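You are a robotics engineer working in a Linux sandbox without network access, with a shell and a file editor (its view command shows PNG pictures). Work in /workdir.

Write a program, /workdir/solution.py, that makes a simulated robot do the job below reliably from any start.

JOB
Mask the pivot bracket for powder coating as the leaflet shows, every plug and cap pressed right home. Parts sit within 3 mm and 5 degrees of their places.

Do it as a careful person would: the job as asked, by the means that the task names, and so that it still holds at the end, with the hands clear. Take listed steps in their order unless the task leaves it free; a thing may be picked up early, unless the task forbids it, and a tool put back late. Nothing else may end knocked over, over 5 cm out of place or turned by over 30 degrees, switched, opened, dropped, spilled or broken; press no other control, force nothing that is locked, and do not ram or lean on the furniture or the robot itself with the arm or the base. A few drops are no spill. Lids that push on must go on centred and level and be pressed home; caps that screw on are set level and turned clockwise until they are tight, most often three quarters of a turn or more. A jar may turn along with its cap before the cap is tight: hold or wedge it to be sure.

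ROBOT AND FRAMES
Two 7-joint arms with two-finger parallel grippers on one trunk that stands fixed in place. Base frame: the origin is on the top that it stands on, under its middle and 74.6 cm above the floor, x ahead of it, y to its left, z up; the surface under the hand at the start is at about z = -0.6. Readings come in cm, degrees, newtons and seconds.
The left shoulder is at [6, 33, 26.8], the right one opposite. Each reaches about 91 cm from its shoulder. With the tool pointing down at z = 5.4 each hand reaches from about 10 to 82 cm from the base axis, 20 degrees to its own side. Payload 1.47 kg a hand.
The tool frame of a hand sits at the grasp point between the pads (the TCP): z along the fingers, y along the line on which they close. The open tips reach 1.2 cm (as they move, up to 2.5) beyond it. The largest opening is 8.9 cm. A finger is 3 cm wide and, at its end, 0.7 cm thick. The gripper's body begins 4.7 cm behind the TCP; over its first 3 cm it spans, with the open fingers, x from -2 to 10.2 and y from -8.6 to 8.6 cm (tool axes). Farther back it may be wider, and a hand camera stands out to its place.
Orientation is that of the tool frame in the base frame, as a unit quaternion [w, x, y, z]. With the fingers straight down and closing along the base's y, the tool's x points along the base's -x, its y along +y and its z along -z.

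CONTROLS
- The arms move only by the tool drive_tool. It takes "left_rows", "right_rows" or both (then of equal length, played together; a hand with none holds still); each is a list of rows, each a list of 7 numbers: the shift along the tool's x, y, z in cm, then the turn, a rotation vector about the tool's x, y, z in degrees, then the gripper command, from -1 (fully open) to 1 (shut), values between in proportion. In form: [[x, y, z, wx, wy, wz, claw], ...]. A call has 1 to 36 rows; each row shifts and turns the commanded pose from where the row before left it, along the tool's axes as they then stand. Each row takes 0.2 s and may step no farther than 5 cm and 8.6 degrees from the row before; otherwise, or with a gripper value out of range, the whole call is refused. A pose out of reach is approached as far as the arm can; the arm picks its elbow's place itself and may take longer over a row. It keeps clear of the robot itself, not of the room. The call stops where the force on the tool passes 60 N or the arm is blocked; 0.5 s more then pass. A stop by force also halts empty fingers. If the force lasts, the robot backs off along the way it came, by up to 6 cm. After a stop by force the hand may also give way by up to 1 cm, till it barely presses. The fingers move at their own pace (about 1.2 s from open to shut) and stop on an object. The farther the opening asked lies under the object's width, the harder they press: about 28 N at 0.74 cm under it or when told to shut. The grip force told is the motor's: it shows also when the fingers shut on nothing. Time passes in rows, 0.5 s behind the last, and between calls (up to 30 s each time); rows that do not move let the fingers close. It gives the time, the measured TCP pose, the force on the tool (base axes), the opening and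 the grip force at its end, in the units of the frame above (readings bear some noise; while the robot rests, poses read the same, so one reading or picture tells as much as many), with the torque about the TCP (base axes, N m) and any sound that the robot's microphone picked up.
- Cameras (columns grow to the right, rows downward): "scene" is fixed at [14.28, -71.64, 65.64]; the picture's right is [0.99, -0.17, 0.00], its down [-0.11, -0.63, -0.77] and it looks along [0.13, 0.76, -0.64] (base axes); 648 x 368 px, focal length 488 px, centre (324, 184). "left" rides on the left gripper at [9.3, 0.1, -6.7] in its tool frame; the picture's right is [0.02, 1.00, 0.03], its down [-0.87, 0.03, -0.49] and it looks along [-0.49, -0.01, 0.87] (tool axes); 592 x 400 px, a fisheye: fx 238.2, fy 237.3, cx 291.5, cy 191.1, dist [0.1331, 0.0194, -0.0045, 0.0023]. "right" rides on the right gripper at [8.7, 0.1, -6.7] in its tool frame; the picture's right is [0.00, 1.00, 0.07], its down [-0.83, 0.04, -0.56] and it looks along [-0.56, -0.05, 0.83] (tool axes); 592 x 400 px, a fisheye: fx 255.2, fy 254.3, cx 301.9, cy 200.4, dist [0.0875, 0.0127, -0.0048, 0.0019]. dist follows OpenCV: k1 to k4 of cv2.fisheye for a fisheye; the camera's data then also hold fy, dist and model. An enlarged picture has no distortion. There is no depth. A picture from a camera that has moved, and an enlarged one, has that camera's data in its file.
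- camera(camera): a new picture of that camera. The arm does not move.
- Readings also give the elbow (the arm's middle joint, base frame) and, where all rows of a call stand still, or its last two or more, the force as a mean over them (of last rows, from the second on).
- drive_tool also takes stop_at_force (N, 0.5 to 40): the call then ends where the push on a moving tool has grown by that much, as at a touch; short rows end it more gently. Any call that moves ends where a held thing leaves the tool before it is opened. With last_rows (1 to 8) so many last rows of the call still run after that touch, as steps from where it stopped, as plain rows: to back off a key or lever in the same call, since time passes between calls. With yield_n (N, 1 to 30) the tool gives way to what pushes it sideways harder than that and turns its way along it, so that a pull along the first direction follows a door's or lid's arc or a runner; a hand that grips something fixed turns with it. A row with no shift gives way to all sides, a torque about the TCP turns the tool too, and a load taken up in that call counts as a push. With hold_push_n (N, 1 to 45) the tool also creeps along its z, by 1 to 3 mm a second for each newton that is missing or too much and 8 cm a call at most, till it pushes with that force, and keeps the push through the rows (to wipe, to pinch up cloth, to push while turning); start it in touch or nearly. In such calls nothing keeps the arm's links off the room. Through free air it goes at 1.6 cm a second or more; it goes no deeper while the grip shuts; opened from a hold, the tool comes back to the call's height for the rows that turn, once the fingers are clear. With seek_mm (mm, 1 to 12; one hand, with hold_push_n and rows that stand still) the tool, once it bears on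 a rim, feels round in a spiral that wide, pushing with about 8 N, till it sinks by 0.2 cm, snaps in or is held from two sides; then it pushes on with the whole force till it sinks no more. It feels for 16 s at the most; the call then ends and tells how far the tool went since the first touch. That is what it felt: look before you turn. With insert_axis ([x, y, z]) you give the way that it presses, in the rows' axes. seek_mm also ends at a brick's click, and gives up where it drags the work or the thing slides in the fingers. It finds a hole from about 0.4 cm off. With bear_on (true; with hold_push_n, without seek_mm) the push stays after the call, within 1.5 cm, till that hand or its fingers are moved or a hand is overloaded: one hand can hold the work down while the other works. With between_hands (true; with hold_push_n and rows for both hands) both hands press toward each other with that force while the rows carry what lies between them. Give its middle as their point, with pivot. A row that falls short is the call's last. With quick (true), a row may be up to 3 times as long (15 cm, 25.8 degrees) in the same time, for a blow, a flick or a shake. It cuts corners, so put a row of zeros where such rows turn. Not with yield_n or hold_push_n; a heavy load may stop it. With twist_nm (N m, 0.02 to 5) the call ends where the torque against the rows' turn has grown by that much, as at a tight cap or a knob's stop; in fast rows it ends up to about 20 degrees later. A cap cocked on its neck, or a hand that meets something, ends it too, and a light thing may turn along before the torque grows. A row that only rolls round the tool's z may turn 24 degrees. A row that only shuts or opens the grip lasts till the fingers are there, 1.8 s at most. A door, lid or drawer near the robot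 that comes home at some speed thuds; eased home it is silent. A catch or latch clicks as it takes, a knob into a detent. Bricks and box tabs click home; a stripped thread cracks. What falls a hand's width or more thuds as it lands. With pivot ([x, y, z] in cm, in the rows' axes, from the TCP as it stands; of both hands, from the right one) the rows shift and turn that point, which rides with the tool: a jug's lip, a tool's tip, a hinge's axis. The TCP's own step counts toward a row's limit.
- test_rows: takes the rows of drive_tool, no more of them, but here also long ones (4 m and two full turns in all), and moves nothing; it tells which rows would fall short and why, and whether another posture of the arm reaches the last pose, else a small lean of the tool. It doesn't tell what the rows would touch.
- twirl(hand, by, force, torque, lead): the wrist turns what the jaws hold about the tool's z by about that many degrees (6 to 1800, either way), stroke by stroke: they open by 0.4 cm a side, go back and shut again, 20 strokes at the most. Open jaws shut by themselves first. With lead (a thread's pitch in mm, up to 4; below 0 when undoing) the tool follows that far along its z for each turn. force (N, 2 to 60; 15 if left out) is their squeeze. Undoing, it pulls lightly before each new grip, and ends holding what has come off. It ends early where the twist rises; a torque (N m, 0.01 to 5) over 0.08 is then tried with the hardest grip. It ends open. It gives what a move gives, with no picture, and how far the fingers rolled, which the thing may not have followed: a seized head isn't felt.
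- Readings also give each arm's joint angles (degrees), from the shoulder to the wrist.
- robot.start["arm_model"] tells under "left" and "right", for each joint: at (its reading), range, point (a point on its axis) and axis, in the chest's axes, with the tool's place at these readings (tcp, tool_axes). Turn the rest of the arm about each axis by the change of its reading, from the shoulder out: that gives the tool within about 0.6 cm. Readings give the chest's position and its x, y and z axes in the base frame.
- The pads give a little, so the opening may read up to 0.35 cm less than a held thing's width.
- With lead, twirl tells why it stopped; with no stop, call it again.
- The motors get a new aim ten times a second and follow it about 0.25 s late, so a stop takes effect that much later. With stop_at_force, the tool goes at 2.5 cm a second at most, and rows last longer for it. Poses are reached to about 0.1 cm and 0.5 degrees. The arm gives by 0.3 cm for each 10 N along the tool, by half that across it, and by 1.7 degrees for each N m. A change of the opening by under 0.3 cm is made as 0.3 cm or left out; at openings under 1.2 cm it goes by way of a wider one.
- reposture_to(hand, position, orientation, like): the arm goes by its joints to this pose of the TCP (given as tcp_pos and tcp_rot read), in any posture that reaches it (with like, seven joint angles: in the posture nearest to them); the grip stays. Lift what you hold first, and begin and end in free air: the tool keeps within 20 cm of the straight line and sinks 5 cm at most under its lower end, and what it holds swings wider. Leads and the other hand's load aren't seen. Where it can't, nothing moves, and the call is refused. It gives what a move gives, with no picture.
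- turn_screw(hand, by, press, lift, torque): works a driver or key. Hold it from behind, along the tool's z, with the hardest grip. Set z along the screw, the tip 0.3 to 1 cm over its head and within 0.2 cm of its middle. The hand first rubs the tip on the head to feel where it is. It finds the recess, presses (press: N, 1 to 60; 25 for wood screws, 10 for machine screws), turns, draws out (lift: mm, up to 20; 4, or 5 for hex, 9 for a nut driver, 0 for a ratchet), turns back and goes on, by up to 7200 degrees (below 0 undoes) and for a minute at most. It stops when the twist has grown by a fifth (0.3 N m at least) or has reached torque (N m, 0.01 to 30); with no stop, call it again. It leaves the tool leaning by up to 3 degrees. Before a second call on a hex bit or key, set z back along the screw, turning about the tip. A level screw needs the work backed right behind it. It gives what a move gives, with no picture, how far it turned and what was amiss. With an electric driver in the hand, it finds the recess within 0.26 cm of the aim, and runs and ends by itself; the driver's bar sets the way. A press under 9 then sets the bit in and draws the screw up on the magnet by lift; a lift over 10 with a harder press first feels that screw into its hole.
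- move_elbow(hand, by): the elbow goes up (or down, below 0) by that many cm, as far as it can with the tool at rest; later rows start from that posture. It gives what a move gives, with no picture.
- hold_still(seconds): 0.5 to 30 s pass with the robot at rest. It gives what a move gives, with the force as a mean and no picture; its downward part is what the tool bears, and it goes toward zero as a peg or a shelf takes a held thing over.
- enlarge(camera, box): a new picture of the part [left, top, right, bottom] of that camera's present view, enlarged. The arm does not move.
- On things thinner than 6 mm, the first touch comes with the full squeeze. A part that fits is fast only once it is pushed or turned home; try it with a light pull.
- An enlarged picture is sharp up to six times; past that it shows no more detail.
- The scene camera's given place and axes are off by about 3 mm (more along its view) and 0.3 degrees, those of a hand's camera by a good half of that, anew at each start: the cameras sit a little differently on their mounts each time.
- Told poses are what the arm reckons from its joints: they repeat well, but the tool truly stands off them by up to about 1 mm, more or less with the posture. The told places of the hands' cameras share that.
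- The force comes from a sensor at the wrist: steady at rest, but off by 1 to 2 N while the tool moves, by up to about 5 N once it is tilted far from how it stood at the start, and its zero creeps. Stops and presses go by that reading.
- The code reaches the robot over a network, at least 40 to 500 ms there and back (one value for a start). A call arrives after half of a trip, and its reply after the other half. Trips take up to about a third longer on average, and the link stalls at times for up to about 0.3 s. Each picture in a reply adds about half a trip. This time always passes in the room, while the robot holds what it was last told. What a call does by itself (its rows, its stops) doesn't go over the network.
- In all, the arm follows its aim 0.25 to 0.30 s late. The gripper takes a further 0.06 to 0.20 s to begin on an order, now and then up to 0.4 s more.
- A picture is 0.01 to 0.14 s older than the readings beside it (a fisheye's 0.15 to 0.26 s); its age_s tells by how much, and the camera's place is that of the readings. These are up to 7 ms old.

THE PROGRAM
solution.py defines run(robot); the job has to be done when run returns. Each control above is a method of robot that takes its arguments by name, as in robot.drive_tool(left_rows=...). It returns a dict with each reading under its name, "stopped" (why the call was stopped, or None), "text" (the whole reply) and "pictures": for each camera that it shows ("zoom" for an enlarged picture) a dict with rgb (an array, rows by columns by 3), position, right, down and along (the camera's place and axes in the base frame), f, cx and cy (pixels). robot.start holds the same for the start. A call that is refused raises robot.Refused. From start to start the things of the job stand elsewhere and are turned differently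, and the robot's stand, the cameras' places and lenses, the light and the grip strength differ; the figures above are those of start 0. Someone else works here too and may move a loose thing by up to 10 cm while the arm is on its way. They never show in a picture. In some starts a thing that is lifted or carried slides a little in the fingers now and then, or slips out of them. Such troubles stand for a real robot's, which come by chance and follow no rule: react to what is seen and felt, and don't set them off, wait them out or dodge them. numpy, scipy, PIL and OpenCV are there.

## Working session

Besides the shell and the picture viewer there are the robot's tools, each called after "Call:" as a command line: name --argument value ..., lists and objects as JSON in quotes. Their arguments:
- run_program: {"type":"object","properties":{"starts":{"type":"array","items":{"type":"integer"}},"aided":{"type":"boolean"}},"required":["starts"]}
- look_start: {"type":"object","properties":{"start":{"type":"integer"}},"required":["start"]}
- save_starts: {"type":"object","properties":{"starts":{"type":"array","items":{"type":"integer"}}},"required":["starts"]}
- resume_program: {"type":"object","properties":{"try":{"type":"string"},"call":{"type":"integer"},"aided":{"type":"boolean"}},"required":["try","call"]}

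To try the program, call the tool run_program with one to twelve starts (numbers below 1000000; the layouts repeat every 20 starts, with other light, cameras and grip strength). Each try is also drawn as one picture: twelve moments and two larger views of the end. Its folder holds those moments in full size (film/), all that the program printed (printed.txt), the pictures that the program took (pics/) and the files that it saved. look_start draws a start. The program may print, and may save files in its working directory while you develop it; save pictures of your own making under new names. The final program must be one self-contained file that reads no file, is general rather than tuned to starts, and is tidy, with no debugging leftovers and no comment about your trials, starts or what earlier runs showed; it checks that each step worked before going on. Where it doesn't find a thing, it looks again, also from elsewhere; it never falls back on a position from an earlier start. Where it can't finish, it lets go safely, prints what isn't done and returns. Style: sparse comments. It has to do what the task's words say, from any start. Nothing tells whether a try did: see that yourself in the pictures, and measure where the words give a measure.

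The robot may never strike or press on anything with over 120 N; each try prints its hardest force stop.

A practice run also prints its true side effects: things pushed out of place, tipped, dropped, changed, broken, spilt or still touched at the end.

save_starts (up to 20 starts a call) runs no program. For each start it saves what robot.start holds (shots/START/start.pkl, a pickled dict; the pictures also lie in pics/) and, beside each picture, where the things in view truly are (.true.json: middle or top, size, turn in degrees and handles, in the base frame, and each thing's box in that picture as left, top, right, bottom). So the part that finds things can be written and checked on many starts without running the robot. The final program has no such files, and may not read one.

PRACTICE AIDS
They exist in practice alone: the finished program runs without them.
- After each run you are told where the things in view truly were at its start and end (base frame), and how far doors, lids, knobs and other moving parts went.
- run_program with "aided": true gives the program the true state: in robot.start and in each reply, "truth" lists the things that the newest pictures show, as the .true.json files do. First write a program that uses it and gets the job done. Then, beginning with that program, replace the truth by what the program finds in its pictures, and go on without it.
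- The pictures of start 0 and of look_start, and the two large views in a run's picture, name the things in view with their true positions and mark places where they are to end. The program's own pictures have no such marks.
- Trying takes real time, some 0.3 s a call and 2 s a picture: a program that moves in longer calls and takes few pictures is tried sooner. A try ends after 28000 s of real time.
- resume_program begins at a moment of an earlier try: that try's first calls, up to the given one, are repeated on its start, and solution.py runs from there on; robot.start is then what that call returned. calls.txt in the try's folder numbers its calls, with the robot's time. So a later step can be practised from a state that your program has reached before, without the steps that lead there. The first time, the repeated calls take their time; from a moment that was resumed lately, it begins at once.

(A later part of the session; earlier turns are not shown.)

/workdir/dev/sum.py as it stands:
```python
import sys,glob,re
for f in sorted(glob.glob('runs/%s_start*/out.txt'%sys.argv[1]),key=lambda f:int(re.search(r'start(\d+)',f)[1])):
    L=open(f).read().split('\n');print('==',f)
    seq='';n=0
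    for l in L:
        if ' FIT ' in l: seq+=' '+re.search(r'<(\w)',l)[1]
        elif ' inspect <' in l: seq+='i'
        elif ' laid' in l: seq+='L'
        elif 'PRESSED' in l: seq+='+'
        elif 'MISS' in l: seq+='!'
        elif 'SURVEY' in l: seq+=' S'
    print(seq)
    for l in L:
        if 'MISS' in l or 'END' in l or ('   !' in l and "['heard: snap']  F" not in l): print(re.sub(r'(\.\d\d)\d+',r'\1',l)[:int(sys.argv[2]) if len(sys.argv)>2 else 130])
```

Call:
run_program --starts '[3,5,8,9,10,11,12,13]' --aided true

```text
start 3: the program ran to its end; ended at 973 s after 936 calls; force stops 0; side effects: none; picture: runs/019_start3/film.png
truly, at the start (base frame, cm): medium masking plug middle [40.3, 29.9, 2.1], turned -18.0 degrees; medium masking plug middle [41.1, 24.5, 2.1], turned 53.0 degrees; large masking plug middle [39.4, 35.3, 2.1], turned -121.0 degrees; small masking plug middle [34.0, 34.5, 2.1], turned 45.0 degrees; small masking plug middle [34.8, 29.0, 2.1], turned -150.0 degrees; small masking plug middle [35.7, 23.6, 2.1], turned 113.0 degrees; small masking plug middle [22.2, 41.0, 0.6], turned 110.0 degrees; small masking plug middle [29.4, 28.2, 2.1], turned 40.0 degrees; thin masking cap middle [24.4, -20.4, 2.3], turned -122.0 degrees; thin masking cap middle [20.1, -28.7, 3.0], turned 52.0 degrees; thin masking cap middle [17.4, -20.9, 3.0], turned -88.0 degrees; thin masking cap middle [16.3, -24.3, 3.0], turned 35.0 degrees; wide masking cap middle [22.7, -17.4, 3.3], turned 46.0 degrees; wide masking cap middle [17.0, -15.3, 3.3], turned 0.0 degrees; leaflet middle [58.8, -11.7, 13.1], turned -91.0 degrees; plug board middle [34.8, 29.0, 0.7], turned -81.0 degrees
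truly, at the end (base frame, cm): medium masking plug middle [36.2, -7.8, 6.0], turned -98.0 degrees; medium masking plug middle [38.7, 11.2, 6.0], turned 82.0 degrees; large masking plug middle [36.3, 1.9, 4.5], turned 119.0 degrees; small masking plug middle [33.1, 12.4, 2.7], turned -44.0 degrees; small masking plug middle [30.4, -7.4, 2.7], turned 134.0 degrees; small masking plug middle [31.4, 2.6, 2.7], turned 69.0 degrees; small masking plug middle [40.9, -3.3, 8.7], turned -142.0 degrees; small masking plug middle [42.1, 5.6, 8.7], turned -20.0 degrees; thin masking cap middle [30.9, -2.4, 3.6], turned 57.0 degrees; thin masking cap middle [35.7, -3.1, 3.7], turned 156.0 degrees; thin masking cap middle [37.0, 6.8, 3.6], turned 126.0 degrees; thin masking cap middle [32.2, 7.5, 3.6], turned -41.0 degrees; wide masking cap middle [42.9, 11.6, 10.0], turned 31.0 degrees; wide masking cap middle [40.1, -9.2, 9.9], turned -61.0 degrees; plug board middle [34.9, 29.0, 0.7], turned -81.0 degrees; peg board middle [19.4, -21.1, 1.2], turned -96.0 degrees

start 5: the program ran to its end; ended at 1202 s after 1046 calls; force stops 1, the hardest at 60 N; side effects: none; picture: runs/019_start5/film.png
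truly, at the start (base frame, cm): medium masking plug middle [43.6, 19.3, 1.9], turned 6.0 degrees; medium masking plug middle [45.2, 9.7, 0.7], turned 53.0 degrees; large masking plug middle [44.1, 24.8, 1.9], turned 31.0 degrees; small masking plug middle [38.6, 25.3, 1.9], turned -142.0 degrees; small masking plug middle [38.1, 19.8, 1.9], turned 41.0 degrees; small masking plug middle [27.8, 11.0, 0.5], turned -41.0 degrees; small masking plug middle [28.2, 34.1, 0.5], turned -175.0 degrees; small masking plug middle [32.6, 20.2, 1.9], turned 39.0 degrees; thin masking cap middle [32.0, -38.5, 0.3], turned -107.0 degrees; thin masking cap middle [23.9, -41.4, 2.8], turned -115.0 degrees; thin masking cap middle [21.1, -37.0, 2.8], turned 131.0 degrees; thin masking cap middle [17.4, -38.1, 2.8], turned 93.0 degrees; wide masking cap middle [27.2, -33.7, 3.1], turned -103.0 degrees; wide masking cap middle [25.7, -29.2, 3.1], turned 9.0 degrees; plug board middle [38.1, 19.8, 0.6], turned -95.0 degrees; leaflet middle [60.3, -5.1, 12.9], turned -92.0 degrees
truly, at the end (base frame, cm): medium masking plug middle [38.7, 0.5, 5.9], turned -99.0 degrees; medium masking plug middle [35.7, -18.5, 5.9], turned 80.0 degrees; large masking plug middle [36.1, -8.8, 4.3], turned -99.0 degrees; small masking plug middle [31.1, -8.0, 2.5], turned 173.0 degrees; small masking plug middle [29.9, -17.9, 2.5], turned -21.0 degrees; small masking plug middle [40.5, -14.1, 8.5], turned -160.0 degrees; small masking plug middle [41.9, -5.2, 8.5], turned -123.0 degrees; small masking plug middle [33.1, 1.8, 2.5], turned -41.0 degrees; thin masking cap middle [30.6, -13.0, 3.5], turned 105.0 degrees; thin masking cap middle [36.9, -3.9, 3.5], turned 20.0 degrees; thin masking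 cap middle [35.3, -13.7, 3.4], turned 23.0 degrees; thin masking cap middle [32.1, -3.1, 3.5], turned 109.0 degrees; wide masking cap middle [42.9, 0.7, 9.7], turned -90.0 degrees; wide masking cap middle [39.5, -20.0, 9.8], turned -6.0 degrees; peg board middle [24.0, -36.8, 1.1], turned -126.0 degrees; plug board middle [38.1, 19.8, 0.6], turned -95.0 degrees

start 8: the program ran to its end; ended at 1571 s after 2279 calls; force stops 0; side effects: none; picture: runs/019_start8/film.png
truly, at the start (base frame, cm): medium masking plug middle [35.1, 34.1, 2.1], turned -162.0 degrees; medium masking plug middle [37.9, 29.4, 2.1], turned -54.0 degrees; large masking plug middle [32.3, 38.9, 2.1], turned -60.0 degrees; small masking plug middle [27.5, 36.0, 2.1], turned 141.0 degrees; small masking plug middle [30.4, 31.3, 2.1], turned 173.0 degrees; small masking plug middle [33.2, 26.6, 2.1], turned -139.0 degrees; small masking plug middle [22.8, 33.2, 2.1], turned -143.0 degrees; small masking plug middle [25.6, 28.5, 2.1], turned -67.0 degrees; thin masking cap middle [42.9, -31.0, 3.0], turned 135.0 degrees; thin masking cap middle [39.6, -36.2, 3.0], turned 158.0 degrees; thin masking cap middle [35.8, -28.4, 2.3], turned 162.0 degrees; thin masking cap middle [34.8, -33.2, 3.0], turned -176.0 degrees; wide masking cap middle [41.8, -27.5, 3.3], turned -130.0 degrees; wide masking cap middle [37.9, -24.5, 3.3], turned 83.0 degrees; leaflet middle [63.5, -0.2, 13.1], turned -81.0 degrees; plug board middle [30.4, 31.3, 0.8], turned -59.0 degrees
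truly, at the end (base frame, cm): medium masking plug middle [40.1, -9.5, 6.1], turned 104.0 degrees; medium masking plug middle [35.3, 9.1, 6.1], turned -76.0 degrees; large masking plug middle [36.6, -0.4, 4.6], turned -165.0 degrees; small masking plug middle [34.6, -11.3, 2.7], turned -175.0 degrees; small masking plug middle [31.7, -1.7, 2.7], turned -158.0 degrees; small masking plug middle [29.6, 8.1, 2.7], turned -139.0 degrees; small masking plug middle [42.7, -3.5, 8.7], turned -143.0 degrees; small masking plug middle [40.5, 5.2, 8.7], turned -37.0 degrees; thin masking cap middle [35.3, 4.4, 3.6], turned -95.0 degrees; thin masking cap middle [39.3, -4.2, 2.9], turned -61.0 degrees; thin masking cap middle [30.5, 3.1, 5.2], turned -112.0 degrees; thin masking cap middle [37.7, -5.3, 4.9], turned -60.0 degrees; wide masking cap middle [44.1, -9.3, 11.9], turned -115.0 degrees; wide masking cap middle [39.0, 11.0, 9.9], turned -53.0 degrees; plug board middle [30.3, 31.3, 0.8], turned -59.0 degrees; peg board middle [40.1, -30.3, 1.3], turned -101.0 degrees
Not done: a stud has no thin cap pressed home.
Not done: a stud has no thin cap pressed home.
Not done: a stud has no thin cap pressed home.
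Not done: a pin has no wide cap pressed home.

start 9: the program ran to its end; ended at 1534 s after 1425 calls; force stops 1, the hardest at 60 N; side effects: none; picture: runs/019_start9/film.png
truly, at the start (base frame, cm): medium masking plug middle [26.8, 25.4, 1.7], turned 25.0 degrees; medium masking plug middle [29.9, 20.9, 1.7], turned 120.0 degrees; large masking plug middle [23.7, 30.0, 1.7], turned 81.0 degrees; small masking plug middle [19.2, 26.9, 1.7], turned -7.0 degrees; small masking plug middle [22.3, 22.3, 1.7], turned -105.0 degrees; small masking plug middle [25.4, 17.8, 1.7], turned 2.0 degrees; small masking plug middle [5.0, 11.0, 0.2], turned 127.0 degrees; small masking plug middle [17.8, 19.2, 1.7], turned -142.0 degrees; thin masking cap middle [42.7, -42.0, 2.6], turned 139.0 degrees; thin masking cap middle [41.8, -46.4, 2.6], turned 165.0 degrees; thin masking cap middle [39.1, -41.9, 1.9], turned -34.0 degrees; thin masking cap middle [36.5, -45.4, 2.6], turned 13.0 degrees; wide masking cap middle [47.2, -36.2, 2.9], turned -67.0 degrees; wide masking cap middle [40.0, -34.0, 2.2], turned -35.0 degrees; leaflet middle [59.5, 3.8, 12.7], turned -62.0 degrees; plug board middle [22.3, 22.3, 0.3], turned -56.0 degrees
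truly, at the end (base frame, cm): medium masking plug middle [39.2, -15.1, 5.6], turned 119.0 degrees; medium masking plug middle [29.5, 1.5, 5.6], turned 120.0 degrees; large masking plug middle [33.4, -7.4, 4.1], turned 111.0 degrees; small masking plug middle [24.4, -1.1, 2.3], turned 112.0 degrees; small masking plug middle [34.5, -18.4, 2.3], turned -150.0 degrees; small masking plug middle [29.1, -9.9, 2.3], turned 2.0 degrees; small masking plug middle [5.0, 11.0, 0.2], turned 127.0 degrees; small masking plug middle [35.6, -0.9, 8.3], turned -172.0 degrees; thin masking cap middle [30.9, -3.1, 3.2], turned -69.0 degrees; thin masking cap middle [41.8, -46.5, 2.6], turned 166.0 degrees; thin masking cap middle [35.9, -11.7, 3.2], turned -174.0 degrees; thin masking cap middle [26.7, -5.5, 3.2], turned 132.0 degrees; wide masking cap middle [32.6, 4.3, 9.5], turned 38.0 degrees; wide masking cap middle [39.7, -34.2, 2.1], turned -170.0 degrees; offcuts tub middle [38.1, 50.7, 4.4], turned -58.0 degrees; peg board middle [42.4, -40.4, 0.8], turned -110.0 degrees
Not done: a hole has no small plug pressed home.
Not done: a stud has no thin cap pressed home.
Not done: a pin has no wide cap pressed home.

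start 10: the program ran to its end; ended at 988 s after 856 calls; force stops 0; side effects: none; picture: runs/019_start10/film.png
truly, at the start (base frame, cm): medium masking plug middle [40.7, 23.4, 2.0], turned -47.0 degrees; medium masking plug middle [39.3, 18.0, 2.0], turned 39.0 degrees; large masking plug middle [51.8, 22.1, 1.4], turned -40.0 degrees; small masking plug middle [36.7, 30.1, 2.0], turned -84.0 degrees; small masking plug middle [35.4, 24.7, 2.0], turned 139.0 degrees; small masking plug middle [34.0, 19.4, 2.0], turned 104.0 degrees; small masking plug middle [31.4, 31.5, 2.0], turned -40.0 degrees; small masking plug middle [30.0, 26.1, 2.0], turned 67.0 degrees; thin masking cap middle [39.3, -35.8, 2.9], turned 12.0 degrees; thin masking cap middle [41.4, -39.2, 2.2], turned 76.0 degrees; thin masking cap middle [36.3, -33.0, 2.9], turned 155.0 degrees; thin masking cap middle [19.3, -32.8, 0.4], turned -169.0 degrees; wide masking cap middle [42.4, -26.9, 3.2], turned 48.0 degrees; wide masking cap middle [34.1, -28.6, 3.2], turned 64.0 degrees; leaflet middle [62.3, -12.9, 12.9], turned -96.0 degrees; plug board middle [35.4, 24.7, 0.6], turned -105.0 degrees
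truly, at the end (base frame, cm): medium masking plug middle [39.5, 5.6, 5.9], turned -98.0 degrees; medium masking plug middle [36.2, -13.3, 5.9], turned -100.0 degrees; large masking plug middle [36.7, -3.7, 4.4], turned -130.0 degrees; small masking plug middle [31.8, -2.8, 2.6], turned -144.0 degrees; small masking plug middle [30.5, -12.8, 2.6], turned 79.0 degrees; small masking plug middle [33.9, 6.9, 2.6], turned 28.0 degrees; small masking plug middle [42.6, -0.1, 8.6], turned -100.0 degrees; small masking plug middle [41.1, -9.0, 8.6], turned 23.0 degrees; thin masking cap middle [35.9, -8.6, 3.5], turned 118.0 degrees; thin masking cap middle [32.9, 2.0, 3.5], turned 105.0 degrees; thin masking cap middle [37.6, 1.2, 3.6], turned -40.0 degrees; thin masking cap middle [31.2, -7.8, 3.5], turned 79.0 degrees; wide masking cap middle [43.6, 5.8, 9.8], turned 87.0 degrees; wide masking cap middle [40.1, -14.9, 9.8], turned 111.0 degrees; peg board middle [37.9, -33.5, 1.1], turned -99.0 degrees; plug board middle [35.4, 24.7, 0.6], turned -105.0 degrees

start 11: the program ran to its end; ended at 1495 s after 1180 calls; force stops 2, the hardest at 60 N; side effects: none; picture: runs/019_start11/film.png
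truly, at the start (base frame, cm): medium masking plug middle [33.5, 37.9, 2.3], turned 27.0 degrees; medium masking plug middle [18.6, 20.8, 1.1], turned 131.0 degrees; large masking plug middle [31.1, 42.9, 2.3], turned -94.0 degrees; small masking plug middle [26.2, 40.6, 2.3], turned 75.0 degrees; small masking plug middle [28.5, 35.6, 2.3], turned -1.0 degrees; small masking plug middle [30.8, 30.6, 2.3], turned 47.0 degrees; small masking plug middle [21.2, 38.2, 2.3], turned 155.0 degrees; small masking plug middle [23.5, 33.3, 2.3], turned -102.0 degrees; thin masking cap middle [26.9, -26.8, 3.2], turned 174.0 degrees; thin masking cap middle [30.6, -30.5, 3.2], turned 64.0 degrees; thin masking cap middle [22.6, -28.5, 3.2], turned -153.0 degrees; thin masking cap middle [20.5, -31.4, 3.2], turned 49.0 degrees; wide masking cap middle [24.6, -18.7, 3.5], turned 177.0 degrees; wide masking cap middle [18.3, -23.2, 3.5], turned -164.0 degrees; leaflet middle [56.3, 4.6, 13.3], turned -86.0 degrees; plug board middle [28.5, 35.6, 0.9], turned -65.0 degrees
truly, at the end (base frame, cm): medium masking plug middle [29.9, 11.9, 6.2], turned -90.0 degrees; medium masking plug middle [30.1, -7.3, 6.2], turned 90.0 degrees; large masking plug middle [28.9, 2.3, 4.7], turned -177.0 degrees; small masking plug middle [24.3, -7.7, 2.9], turned -72.0 degrees; small masking plug middle [23.9, 2.3, 2.9], turned 14.0 degrees; small masking plug middle [24.2, 12.3, 2.9], turned 47.0 degrees; small masking plug middle [34.1, -2.2, 8.9], turned 125.0 degrees; small masking plug middle [34.0, 6.9, 8.9], turned -117.0 degrees; thin masking cap middle [28.8, 7.3, 3.8], turned 158.0 degrees; thin masking cap middle [28.9, -2.7, 3.8], turned -179.0 degrees; thin masking cap middle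 [24.1, -2.7, 3.8], turned -11.0 degrees; thin masking cap middle [24.0, 7.2, 3.9], turned 25.0 degrees; wide masking cap middle [24.6, -18.7, 3.5], turned 177.0 degrees; wide masking cap middle [34.0, 12.8, 10.1], turned 147.0 degrees; plug board middle [28.5, 35.6, 0.9], turned -65.0 degrees; peg board middle [23.2, -27.1, 1.4], turned -66.0 degrees
Not done: a pin has no wide cap pressed home.

start 12: the program ran to its end; ended at 1240 s after 1291 calls; force stops 1, the hardest at 73 N; side effects: none; picture: runs/019_start12/film.png
truly, at the start (base frame, cm): medium masking plug middle [26.3, 17.1, 1.4], turned -166.0 degrees; medium masking plug middle [26.5, 11.6, 1.4], turned 134.0 degrees; large masking plug middle [26.2, 22.6, 1.4], turned 89.0 degrees; small masking plug middle [20.7, 22.4, 1.4], turned -138.0 degrees; small masking plug middle [20.8, 16.9, 1.4], turned 144.0 degrees; small masking plug middle [37.3, 14.4, -0.1], turned 79.0 degrees; small masking plug middle [18.8, 32.6, -0.1], turned -12.0 degrees; small masking plug middle [15.3, 16.8, 1.4], turned 53.0 degrees; thin masking cap middle [41.5, -35.5, 2.3], turned 42.0 degrees; thin masking cap middle [43.2, -40.9, 2.3], turned -148.0 degrees; thin masking cap middle [34.7, -37.6, 2.3], turned 58.0 degrees; thin masking cap middle [38.3, -41.5, 2.3], turned -44.0 degrees; wide masking cap middle [38.6, -28.6, 2.6], turned 114.0 degrees; wide masking cap middle [31.7, -33.8, 2.6], turned 74.0 degrees; leaflet middle [62.6, -10.5, 12.4], turned -76.0 degrees; plug board middle [20.8, 16.9, 0.0], turned -88.0 degrees
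truly, at the end (base frame, cm): medium masking plug middle [41.1, -14.4, 5.3], turned 99.0 degrees; medium masking plug middle [38.1, 4.6, 5.3], turned 98.0 degrees; large masking plug middle [38.5, -5.1, 3.8], turned 49.0 degrees; small masking plug middle [32.4, 4.1, 2.0], turned -78.0 degrees; small masking plug middle [33.6, -5.8, 2.0], turned 158.0 degrees; small masking plug middle [35.5, -15.7, 2.0], turned -132.0 degrees; small masking plug middle [18.8, 32.6, -0.1], turned -12.0 degrees; small masking plug middle [44.4, -8.7, 8.0], turned 146.0 degrees; thin masking cap middle [40.4, -16.2, 2.2], turned 92.0 degrees; thin masking cap middle [41.1, -10.3, 2.2], turned 95.0 degrees; thin masking cap middle [40.7, -8.7, 2.4], turned 94.0 degrees; thin masking cap middle [37.8, -0.1, 2.9], turned 72.0 degrees; wide masking cap middle [38.6, -28.6, 2.6], turned 114.0 degrees; wide masking cap middle [31.7, -33.8, 2.6], turned 74.0 degrees; plug board middle [20.8, 16.9, 0.0], turned -88.0 degrees; offcuts tub middle [59.0, 51.7, 3.9], turned -104.0 degrees
Not done: a hole has no small plug pressed home.
Not done: a stud has no thin cap pressed home.
Not done: a stud has no thin cap pressed home.
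Not done: a stud has no thin cap pressed home.
Not done: a pin has no wide cap pressed home.
Not done: a pin has no wide cap pressed home.

start 13: the program ran to its end; ended at 1175 s after 1166 calls; force stops 0; side effects: none; picture: runs/019_start13/film.png
truly, at the start (base frame, cm): medium masking plug middle [28.4, 21.5, 1.3], turned 123.0 degrees; medium masking plug middle [33.1, 18.6, 1.3], turned 61.0 degrees; large masking plug middle [23.7, 24.3, 1.3], turned 70.0 degrees; small masking plug middle [20.8, 19.7, 1.3], turned 17.0 degrees; small masking plug middle [25.5, 16.8, 1.3], turned 9.0 degrees; small masking plug middle [30.2, 13.9, 1.3], turned 106.0 degrees; small masking plug middle [18.4, 28.1, -0.1], turned 55.0 degrees; small masking plug middle [22.6, 12.1, 1.3], turned -42.0 degrees; thin masking cap middle [40.1, -35.8, 1.5], turned -97.0 degrees; thin masking cap middle [46.6, -37.6, 2.2], turned -125.0 degrees; thin masking cap middle [35.3, -39.9, 2.2], turned 127.0 degrees; thin masking cap middle [38.6, -43.1, 2.2], turned -65.0 degrees; wide masking cap middle [37.5, -32.9, 2.5], turned 51.0 degrees; wide masking cap middle [34.0, -35.4, 2.5], turned 37.0 degrees; leaflet middle [57.4, -5.2, 12.3], turned -68.0 degrees; peg board middle [39.9, -37.5, 0.5], turned -48.0 degrees
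truly, at the end (base frame, cm): medium masking plug middle [41.5, -16.4, 5.3], turned 125.0 degrees; medium masking plug middle [30.4, -0.8, 5.3], turned -55.0 degrees; large masking plug middle [35.0, -9.2, 3.7], turned 100.0 degrees; small masking plug middle [36.7, -2.6, 7.9], turned 77.0 degrees; small masking plug middle [30.9, -12.1, 2.0], turned 24.0 degrees; small masking plug middle [25.5, -3.7, 1.9], turned 105.0 degrees; small masking plug middle [41.9, -9.9, 7.9], turned -131.0 degrees; small masking plug middle [37.0, -20.1, 1.9], turned -27.0 degrees; thin masking cap middle [34.0, -16.1, 2.9], turned -119.0 degrees; thin masking cap middle [37.9, -13.3, 2.8], turned 41.0 degrees; thin masking cap middle [28.2, -7.9, 2.9], turned -38.0 degrees; thin masking cap middle [32.1, -5.2, 2.8], turned 102.0 degrees; wide masking cap middle [45.3, -14.8, 9.2], turned 137.0 degrees; wide masking cap middle [33.2, 2.3, 9.1], turned 142.0 degrees; offcuts tub middle [30.5, 47.2, 3.9], turned -46.0 degrees; peg board middle [40.1, -37.4, 0.5], turned -49.0 degrees
```

```bash
cd /workdir && python3 dev/sum.py 019 110 | grep -v "heard: snap" | awk '/^==/{n=0} n++<10||/END/'
```

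```text
== runs/019_start3/out.txt
 mi+ mi+ li+ si+ si+ si+ si+ sL siiiiiiii+ ti+ ti+ tii+ tL tiii+ wi+ wi+
 973 END 14 (<F [36.4   1.93  2.13] -7.6> <F [36.37  1.87  2.2 ] -7.7>) cpu 62 elbow 30.7
== runs/019_start5/out.txt
 mi+ mL mi+ l! l! li+ si+ si+ s! si+ sL si+ sL si+ ti+ ti+ ti+ tL ti+ wi+ wi+
 283    ! ['heard: thud'] stopped in row 8 (left hand): the held thing left the tool; the commanded pose is no
 283 MISS in go : stopped in row 8 (left hand): the held thing left the tool; the commanded pose is now the me
 313 MISS in pick : the grip missed | [42.78 19.12  5.68] -89.99 0 [ -5.    4.8  25.2 144.3  -3.8  31.8 -66.9]
 515    ! [] stopped in row 7 (left hand): the held thing left the tool; the commanded pose is now the  F [0.2
 515 MISS in go : stopped in row 7 (left hand): the held thing left the tool; the commanded pose is now the me
1202 END 14 (<F [36.11 -8.83  2.01] -9.0> <F [36.07 -8.75  2.07] -9.2>) cpu 76 elbow 34.2
== runs/019_start8/out.txt
 mi+ mi+ li+ si+ si+ si+ si+ si+ ti!+ ti!! ti!!!! ti!!!! S! S! S! S! wi!!!! wL w! w! w!L wi+
 592    ! [] stopped in row 1 (right hand): the arm was blocked; the commanded pose is now the measured F [-2.
 598 MISS in press : the part stands 6.0 mm proud | [35.24  4.44  9.93] 171.57 0 [  36.7   11.8   15.5  125.8 
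 681    ! [] stopped in row 2 (right hand): the arm was blocked (hand on something outside); the comman F [-0.
 689 MISS in press : the part stands -5.9 mm proud | [37.92 -5.3  10.17] 191.02 0 [  25.4    2.8   15.5  136.5
 698 MISS in press : the part is not on its seat | [35.94 -4.34 19.51] 164.42 0 [  25.3   -8.4   17.8  131.2  
 766 MISS in press : the part stands 12.7 mm proud | [37.78 -5.28 10.08] 176.21 0 [  21.9    2.6   19.1  137.2
 790 MISS in press : the part stands 11.7 mm proud | [37.71 -5.37  9.92] 176.21 0 [  21.5    2.6   19.5  137.6
 814 MISS in press : the part stands 11.2 mm proud | [37.62 -5.35  9.92] 176.21 0 [  21.4    2.5   19.8  137.6
1571 END 10 (<F [36.56 -0.45  2.17] 14.5> <F [36.52 -0.46  2.27] 14.4>) cpu 288 elbow 20.62
== runs/019_start9/out.txt
 miii+ mi+ li+ si+ si+ si+ si+ s! s! s! s! s! s! s! S S S s! S tiiiii+ t! tiiiii+ tiiiiiiii+ t! t! t! t! S S S S w! wii+ w! w! w! w! w! S w! w! S S S
 201    ! [] stopped in row 2 (left hand): the arm was blocked; the commanded pose is now the measured  F [ 0.
 499 MISS in fit_one : the part cannot be taken from here | [14.82 16.42 11.51] -152.77 50 [  30.6  -19.5  -11
 514 MISS in fit_one : the part cannot be taken from here | [ 3.84 13.75 15.88] 121.41 -5 [-14.7 -30.7 100.  1
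 519 MISS in rest : a pose is out of reach | [ 4.29  4.3  17.2 ] 121.53 -2.36 [ 21.7 -33.6  65.7 138.   32.6  
 532 MISS in fit_one : the part cannot be taken from here | [14.72 16.15 11.47] -152.94 50 [  31.   -19.4  -11
 545 MISS in fit_one : the part cannot be taken from here | [ 3.83 13.69 15.96] 121.41 -5 [ 56.1   9.1  39.  1
 550 MISS in rest : a pose is out of reach | [ 4.24  4.47 17.03] 121.18 -2.40 [ 54.9 -15.6  37.1 139.6   9.7  
 565 MISS in fit_one : the part cannot be taken from here | [14.73 16.17 11.51] -152.79 50 [  31.   -19.5  -11
1534 END 11 (<F [33.35 -7.44  1.75] 30.3> <F [33.31 -7.4   1.76] 30.3>) cpu 253 elbow 29.89
== runs/019_start10/out.txt
 mi+ mi+ li+ si+ si+ si+ si+ si+ ti+ ti+ tL ti+ t! tL ti+ wi+ wi+
 749 MISS in fit_one : the part is no longer there | [ 38.69 -14.39  16.15] 114.23 -5 [  81.4   26.1  -62.9  1
 988 END 14 (<F [36.82 -3.71  2.  ] -9.6> <F [36.73 -3.72  2.07] -9.7>) cpu 59 elbow 33.9
== runs/019_start11/out.txt
 mi+ mL mi+ liiiiiiiii!L li+ si+ si+ si+ si+ si+ tL ti+ tii+ ti! t! ti+ S tL ti+ w! wi+ w! w! w! w! S S S S
 378 MISS in insert : the part does not go on | [29.39  2.28  9.61] -180.00 5.15 [  54.3   -1.1   -3.4  141.6 
 988 MISS in press : the part is not on its seat | [22.54  8.07 19.39] 150.15 0 [-12.6 -15.   76.9 125.8  16.9
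 998 MISS in fit_one : the part cannot be taken from here | [ 20.09 -28.7   18.42] 95.25 -5 [ -13.9  -86.2   2
1207 MISS in fit_one : the part cannot be taken from here | [ 23.79 -16.42  17.06] 96.71 -5 [ 16.7 -46.7  28.1
1282 MISS in fit_one : the part cannot be taken from here | [ 23.01 -16.7   18.65] 126.40 -5 [ 37.7 -48.6  10.
1298 MISS in fit_one : the part cannot be taken from here | [ 24.72 -21.66  19.1 ] -100.25 -5 [ 36.2  34.3  47
1308 MISS in fit_one : the part cannot be taken from here | [ 24.62 -21.57  18.85] -100.24 -5 [ 36.3  34.4  47
1322 MISS in fit_one : the part cannot be taken from here | [ 24.24 -15.91  18.86] 97.24 -5 [ -1.2 -55.2  41.4
1495 END 13 (<F [28.89  2.29  2.35] 0.5> <F [28.84  2.18  2.42] 0.2>) cpu 151 elbow 30.0
== runs/019_start12/out.txt
 mi+ mi+ li+ si+ si+ si! si+ s! s! s! s! s! S sL si+ S S S ti! ti! ti+ ti! S t! t! t! t! t! t! t! t! t! t! t! t! t! t! t! t! t! t! t! t! t! t! t! t! t! w! w! w! w! w! S! S! S! S!!
 195    ! [] stopped in row 1 (left hand): the arm was blocked; the commanded pose is now the measured  F [-1.
 429 MISS in press : the part is not on its seat | [ 34.05 -16.72  18.18] -140.99 0 [ 21.3  29.4  48.3  95.9 -
 498 MISS in fit_one : the part cannot be taken from here | [20.24 29.88 15.91] -61.60 -5 [-23.  -86.7  36.2 1
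 507 MISS in fit_one : the part cannot be taken from here | [20.26 29.9  16.04] -61.64 -5 [-15.1 -81.4  29.9 1
 515 MISS in fit_one : the part cannot be taken from here | [20.2  29.92 16.07] -61.58 -5 [-12.3 -80.8  27.9 1
 524 MISS in fit_one : the part cannot be taken from here | [20.2  29.94 16.03] -61.48 -5 [-10.  -79.5  25.9 1
 533 MISS in fit_one : the part cannot be taken from here | [20.25 29.99 16.01] -61.44 -5 [ -7.8 -77.9  23.8 1
 830 MISS in press : the part is not on its seat | [37.69 -9.28 18.54] 158.75 0 [  18.2  -11.8   17.9  136.2  
1240 END 8 (<F [38.47 -5.14  1.53] 9.0> <F [38.6  -5.05  1.43] 8.8>) cpu 154 elbow 18.67
== runs/019_start13/out.txt
 mi+ mii+ l! li+ si+ si+ si+ si+ sL si+ ti+ ti!+ t! t! t! t! t! ti+ t! ti!! S tL t! ti+ wi+ wi+
 222    ! [] stopped in row 2 (left hand): the arm was blocked; the commanded pose is now the measured  F [ 0.
 222 MISS in pick : the fingers met something | [23.38 24.51  7.82] -164.80 9.77 [-94.2  99.  104.5 167.6 -67.
 669 MISS in press : the part stands 5.6 mm proud | [32.24 -5.18  9.04] 46.66 0 [ 31.9  -3.   14.9 145.8   1.3
 706 MISS in pick : the fingers met something | [ 35.31 -39.91   4.35] 60.10 0.0 [ -3.9  -8.9 -10.2 163.2  -3.
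 728    ! [] stopped in row 4 (right hand): the held thing left the tool; the commanded pose is now the F [-0.
 728 MISS in pick : stopped in row 4 (right hand): the held thing left the tool; the commanded pose is now the
 743 MISS in pick : the fingers met something | [ 35.2  -39.84   4.11] 59.90 -0.25 [  2.1  -8.7 -16.6 163.3  -
 759 MISS in pick : the fingers met something | [ 40.38 -36.85   4.37] 88.54 0.24 [  9.5  -1.1 -16.1 154.5  -0
1175 END 14 (<F [35.   -9.23  1.41] 35.1> <F [35.01 -9.24  1.43] 35.0>) cpu 105 elbow 23.31
```

```bash
cd /workdir && cat > dev/show.sh <<'EOF'
#!/bin/bash
# show.sh run start t0 t1 [width]
awk -v a=$3 -v b=$4 '$1>=a&&$1<=b' /workdir/runs/$1_start$2/out.txt | sed -E 's/(\.[0-9]{2})[0-9]+/\1/g; s/ +/ /g; s/\[ /[/g; s/ \]/]/g; s/true-est/T/' | cut -c1-${5:-190}
EOF
chmod +x dev/show.sh; dev/show.sh 019 8 545 770 | grep -v "looked\|FIT"; echo; dev/show.sh 019 12 790 900 | grep -v "looked\|FIT"
```

```text
 545 picked [0.02 -0. 2.09] lean 1 w 1.33 16.7 T [0.02 -0.01 0.04] tilt 0
 553 inspect < yaw 195 tilt -1 dheld [0.01 -0.04 0.02] dlean -1.6 s0.48 dframe [0.07 0.04 -0.02] w 1.33 16.4 T [-0.06 -0.01 0.05] tilt 1
 560 push 5 0.99/3 0.98/10 lat [-0.01 0.01 0.] 3N
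 562 slid [0.15 -0.1 -0.31] tilt err 20 F [0.9 0.4 6.2] 1.33 16.1
 564 push 17 0.87/12 0.26/6 0.25/16 0.15/18 lat [0.12 -0.08 -0.] 3N
 571 seated True T [-0.29 -0.21 1.73] tilt 20
 592 ! [] stopped in row 1 (right hand): the arm was blocked; the commanded pose is now the measured F [-2.2 -1.7 3.9]
 592 push 50 2.19/4 2.16/8 2.08/13 2.04/16 2.00/20 1.95/25 1.89/28 1.83/32 1.79/34 1.68/38 1.52/41 1.29/42 1.15/43 1.07/45 1.11/4 lat [-0.44 0.08 0.02] 3N
 596 push 12 1.10/7 1.12/10 1.10/16 lat [-0.13 0. 0.01] 8N
 598 MISS in press : the part stands 6.0 mm proud | [35.24 4.44 9.93] 171.57 0 [36.7 11.8 15.5 125.8 -4.3 42.8 -116.5] 0.0 22.5 ['press']
 604 seated True T [0.03 0.02 0.65] tilt 3
 618 ! ['heard: snap'] F [3.9 1.8 25.7]
 618 push 50 1.15/6 1.14/12 1.13/17 1.10/22 1.04/26 0.99/32 0.43/26 lat [0. -0.09 -0.] 5N
 620 PRESSED <stud [0. 5.]> T [0.03 0.02 -0.05] tilt 1
 626 plan seat <thin cap [39.66 -36.23 2.81] tilt 1 h 31 s0.87> T [-0.06 0.03 0.19] tilt 0 -> (0.10 <H 1.3 2.2> ([39.66 -36.23 4.86] 60 0)) 1s
 641 picked [0. -0. 2.02] lean 0 w 1.12 13.2 T [0.16 0.16 0.19] tilt 0
 648 inspect < yaw 195 tilt -0 dheld [-0. -0.05 0.] dlean -0.7 s0.78 dframe [-0.13 -0.05 -0.03] w 1.12 12.2 T [-0.17 -0.04 0.16] tilt 1
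 657 push 5 0.47/2 0.21/4 0.10/8 lat [-0.08 0.03 0.] 1N
 658 push 17 0.03/10 lat [-0.05 0.03 0.] 0N
 663 seated True T [0.4 0.22 1.72] tilt 23
 681 ! [] stopped in row 2 (right hand): the arm was blocked (hand on something outside); the comman F [-0.3 -0.4 0.3]
 681 push 50 2.19/6 2.18/10 2.16/14 2.14/19 2.14/24 2.11/28 2.08/33 1.97/33 1.86/34 1.78/37 1.59/0 lat [-0.63 0.17 0.06] 0N
 687 push 12 -0.09/0 lat [0.02 0.01 -0.] 0N
 689 MISS in press : the part stands -5.9 mm proud | [37.92 -5.3 10.17] 191.02 0 [25.4 2.8 15.5 136.5 -1.1 41.2 -149.3] 0.0 22.5 ['press']
 696 seated False T [1.54 1.1 -0.45] tilt 105
 698 seated False T [1.54 1.1 -0.45] tilt 105
 698 MISS in press : the part is not on its seat | [35.94 -4.34 19.51] 164.42 0 [25.3 -8.4 17.8 131.2 3.2 57.2 -123.1] 2.99 0.1 ['press']
 707 plan seat <thin cap [34.76 -33.13 3.08] tilt 0 h -65 s0.90> T [0.04 -0.07 -0.08] tilt 0 -> (0.10 <H 1.3 2.2> ([34.76 -33.13 5.13] 75 0)) 1s
 726 picked [0.02 0. 2.09] lean -0 w 1.12 11.1 T [0.04 -0.01 -0.07] tilt 0
 732 inspect < yaw 195 tilt 0 dheld [0. -0.03 0.01] dlean -1.3 s0.81 dframe [-0.07 -0.01 -0.02] w 1.12 11.3 T [0.08 0.05 -0.09] tilt 0
 740 push 5 0.42/5 0.34/12 lat [-0.02 0.02 -0.] 5N
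 742 push 17 0.23/13 0.17/18 lat [0.02 -0.01 -0.] 2N
 749 seated True T [0.17 0.1 1.52] tilt 9
 764 push 50 1.97/6 1.94/15 1.94/18 1.90/23 1.85/29 1.79/34 1.78/41 1.78/46 1.77/50 lat [0.25 -0.12 -0.01] 9N
 766 MISS in press : the part stands 12.7 mm proud | [37.78 -5.28 10.08] 176.21 0 [21.9 2.6 19.1 137.2 -1.4 40.4 -134.1] 0.0 20.0 ['press']

 804 picked [-0.92 -0. 1.66] lean -10 w 1.2 6.5 T [0.01 0.03 0.13] tilt 0
 812 inspect < yaw 180 tilt 10 dheld [0.05 0.03 0.07] dlean -2.4 s0.67 dframe [-0.19 -0.03 -0.05] w 1.2 6.3 T [0.07 -0.02 0.08] tilt 0
 819 slid [-0.27 0.08 -0.19] tilt err 16 F [0.5 -1.4 3.1] 1.32 11.0
 820 slid [-0.52 0.06 -0.35] tilt err 31 F [1.3 -0.5 4.5] 1.32 11.0
 820 push 5 0.91/4 0.63/4 0.32/5 lat [-0.04 0.02 -0.01] 2N
 821 slid [-0.65 0.1 -0.48] tilt err 38 F [-0.6 0.7 5.4] 1.28 10.5
 821 push 17 0.01/6 lat [0.01 -0.02 0.] 1N
 827 seated False T [1.54 -0.18 -0.63] tilt 89
 830 seated False T [1.54 -0.18 -0.63] tilt 89
 830 MISS in press : the part is not on its seat | [37.69 -9.28 18.54] 158.75 0 [18.2 -11.8 17.9 136.2 4.5 55. -125.4] 3.04 0.1 ['press']
 837 plan seat <thin cap [41.52 -35.49 2.21] tilt 0 h 21 s0.94> T [-0.02 -0.01 0.09] tilt 0 -> (0.37 <H 1.3 2.2> ([42.1 -35.34 4.05] 15 10)) 2s
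 856 picked [-0.89 0. 1.72] lean -10 w 1.15 6.7 T [0.02 0.06 0.09] tilt 0
 864 slid [-0.06 0.17 0.01] tilt err -0 F [-0.6 -0.4 -0.8] 1.15 6.7
 864 inspect < yaw 180 tilt 10 dheld [0.02 0.05 0.03] dlean -1.7 s0.78 dframe [-0.27 -0.05 -0.07] w 1.15 6.7 T [0.05 0.06 0.1] tilt 0
 869 push 5 1.03/5 lat [-0.11 0.05 -0.02] 1N
 870 slid [-0.24 0.12 -0.2] tilt err 9 F [1.5 0.4 5.2] 1.28 8.6
 871 slid [-0.32 0.14 -0.43] tilt err 14 F [1.5 0.5 5.5] 1.28 9.1
 872 slid [-0.74 0.13 -0.73] tilt err 34 F [0.5 1.3 3.6] 1.28 8.5
 872 push 17 0.79/6 0.47/6 -0.05/4 lat [0.15 0.01 0.03] 2N
 878 seated False T [1.46 -0.16 -0.64] tilt 90
 880 seated False T [1.46 -0.16 -0.64] tilt 90
 880 MISS in press : the part is not on its seat | [37.66 -9.3 18.47] 158.75 0 [20. -11.5 16.1 136.2 4.3 55. -125.2] 3.04 0.1 ['press']
 888 plan seat <thin cap [38.31 -41.5 2.21] tilt 0 h -13 s0.95> T [-0.01 -0. 0.09] tilt 0 -> (0.10 <H 1.3 2.2> ([38.51 -41.15 4.26] 60 0)) 0s
```

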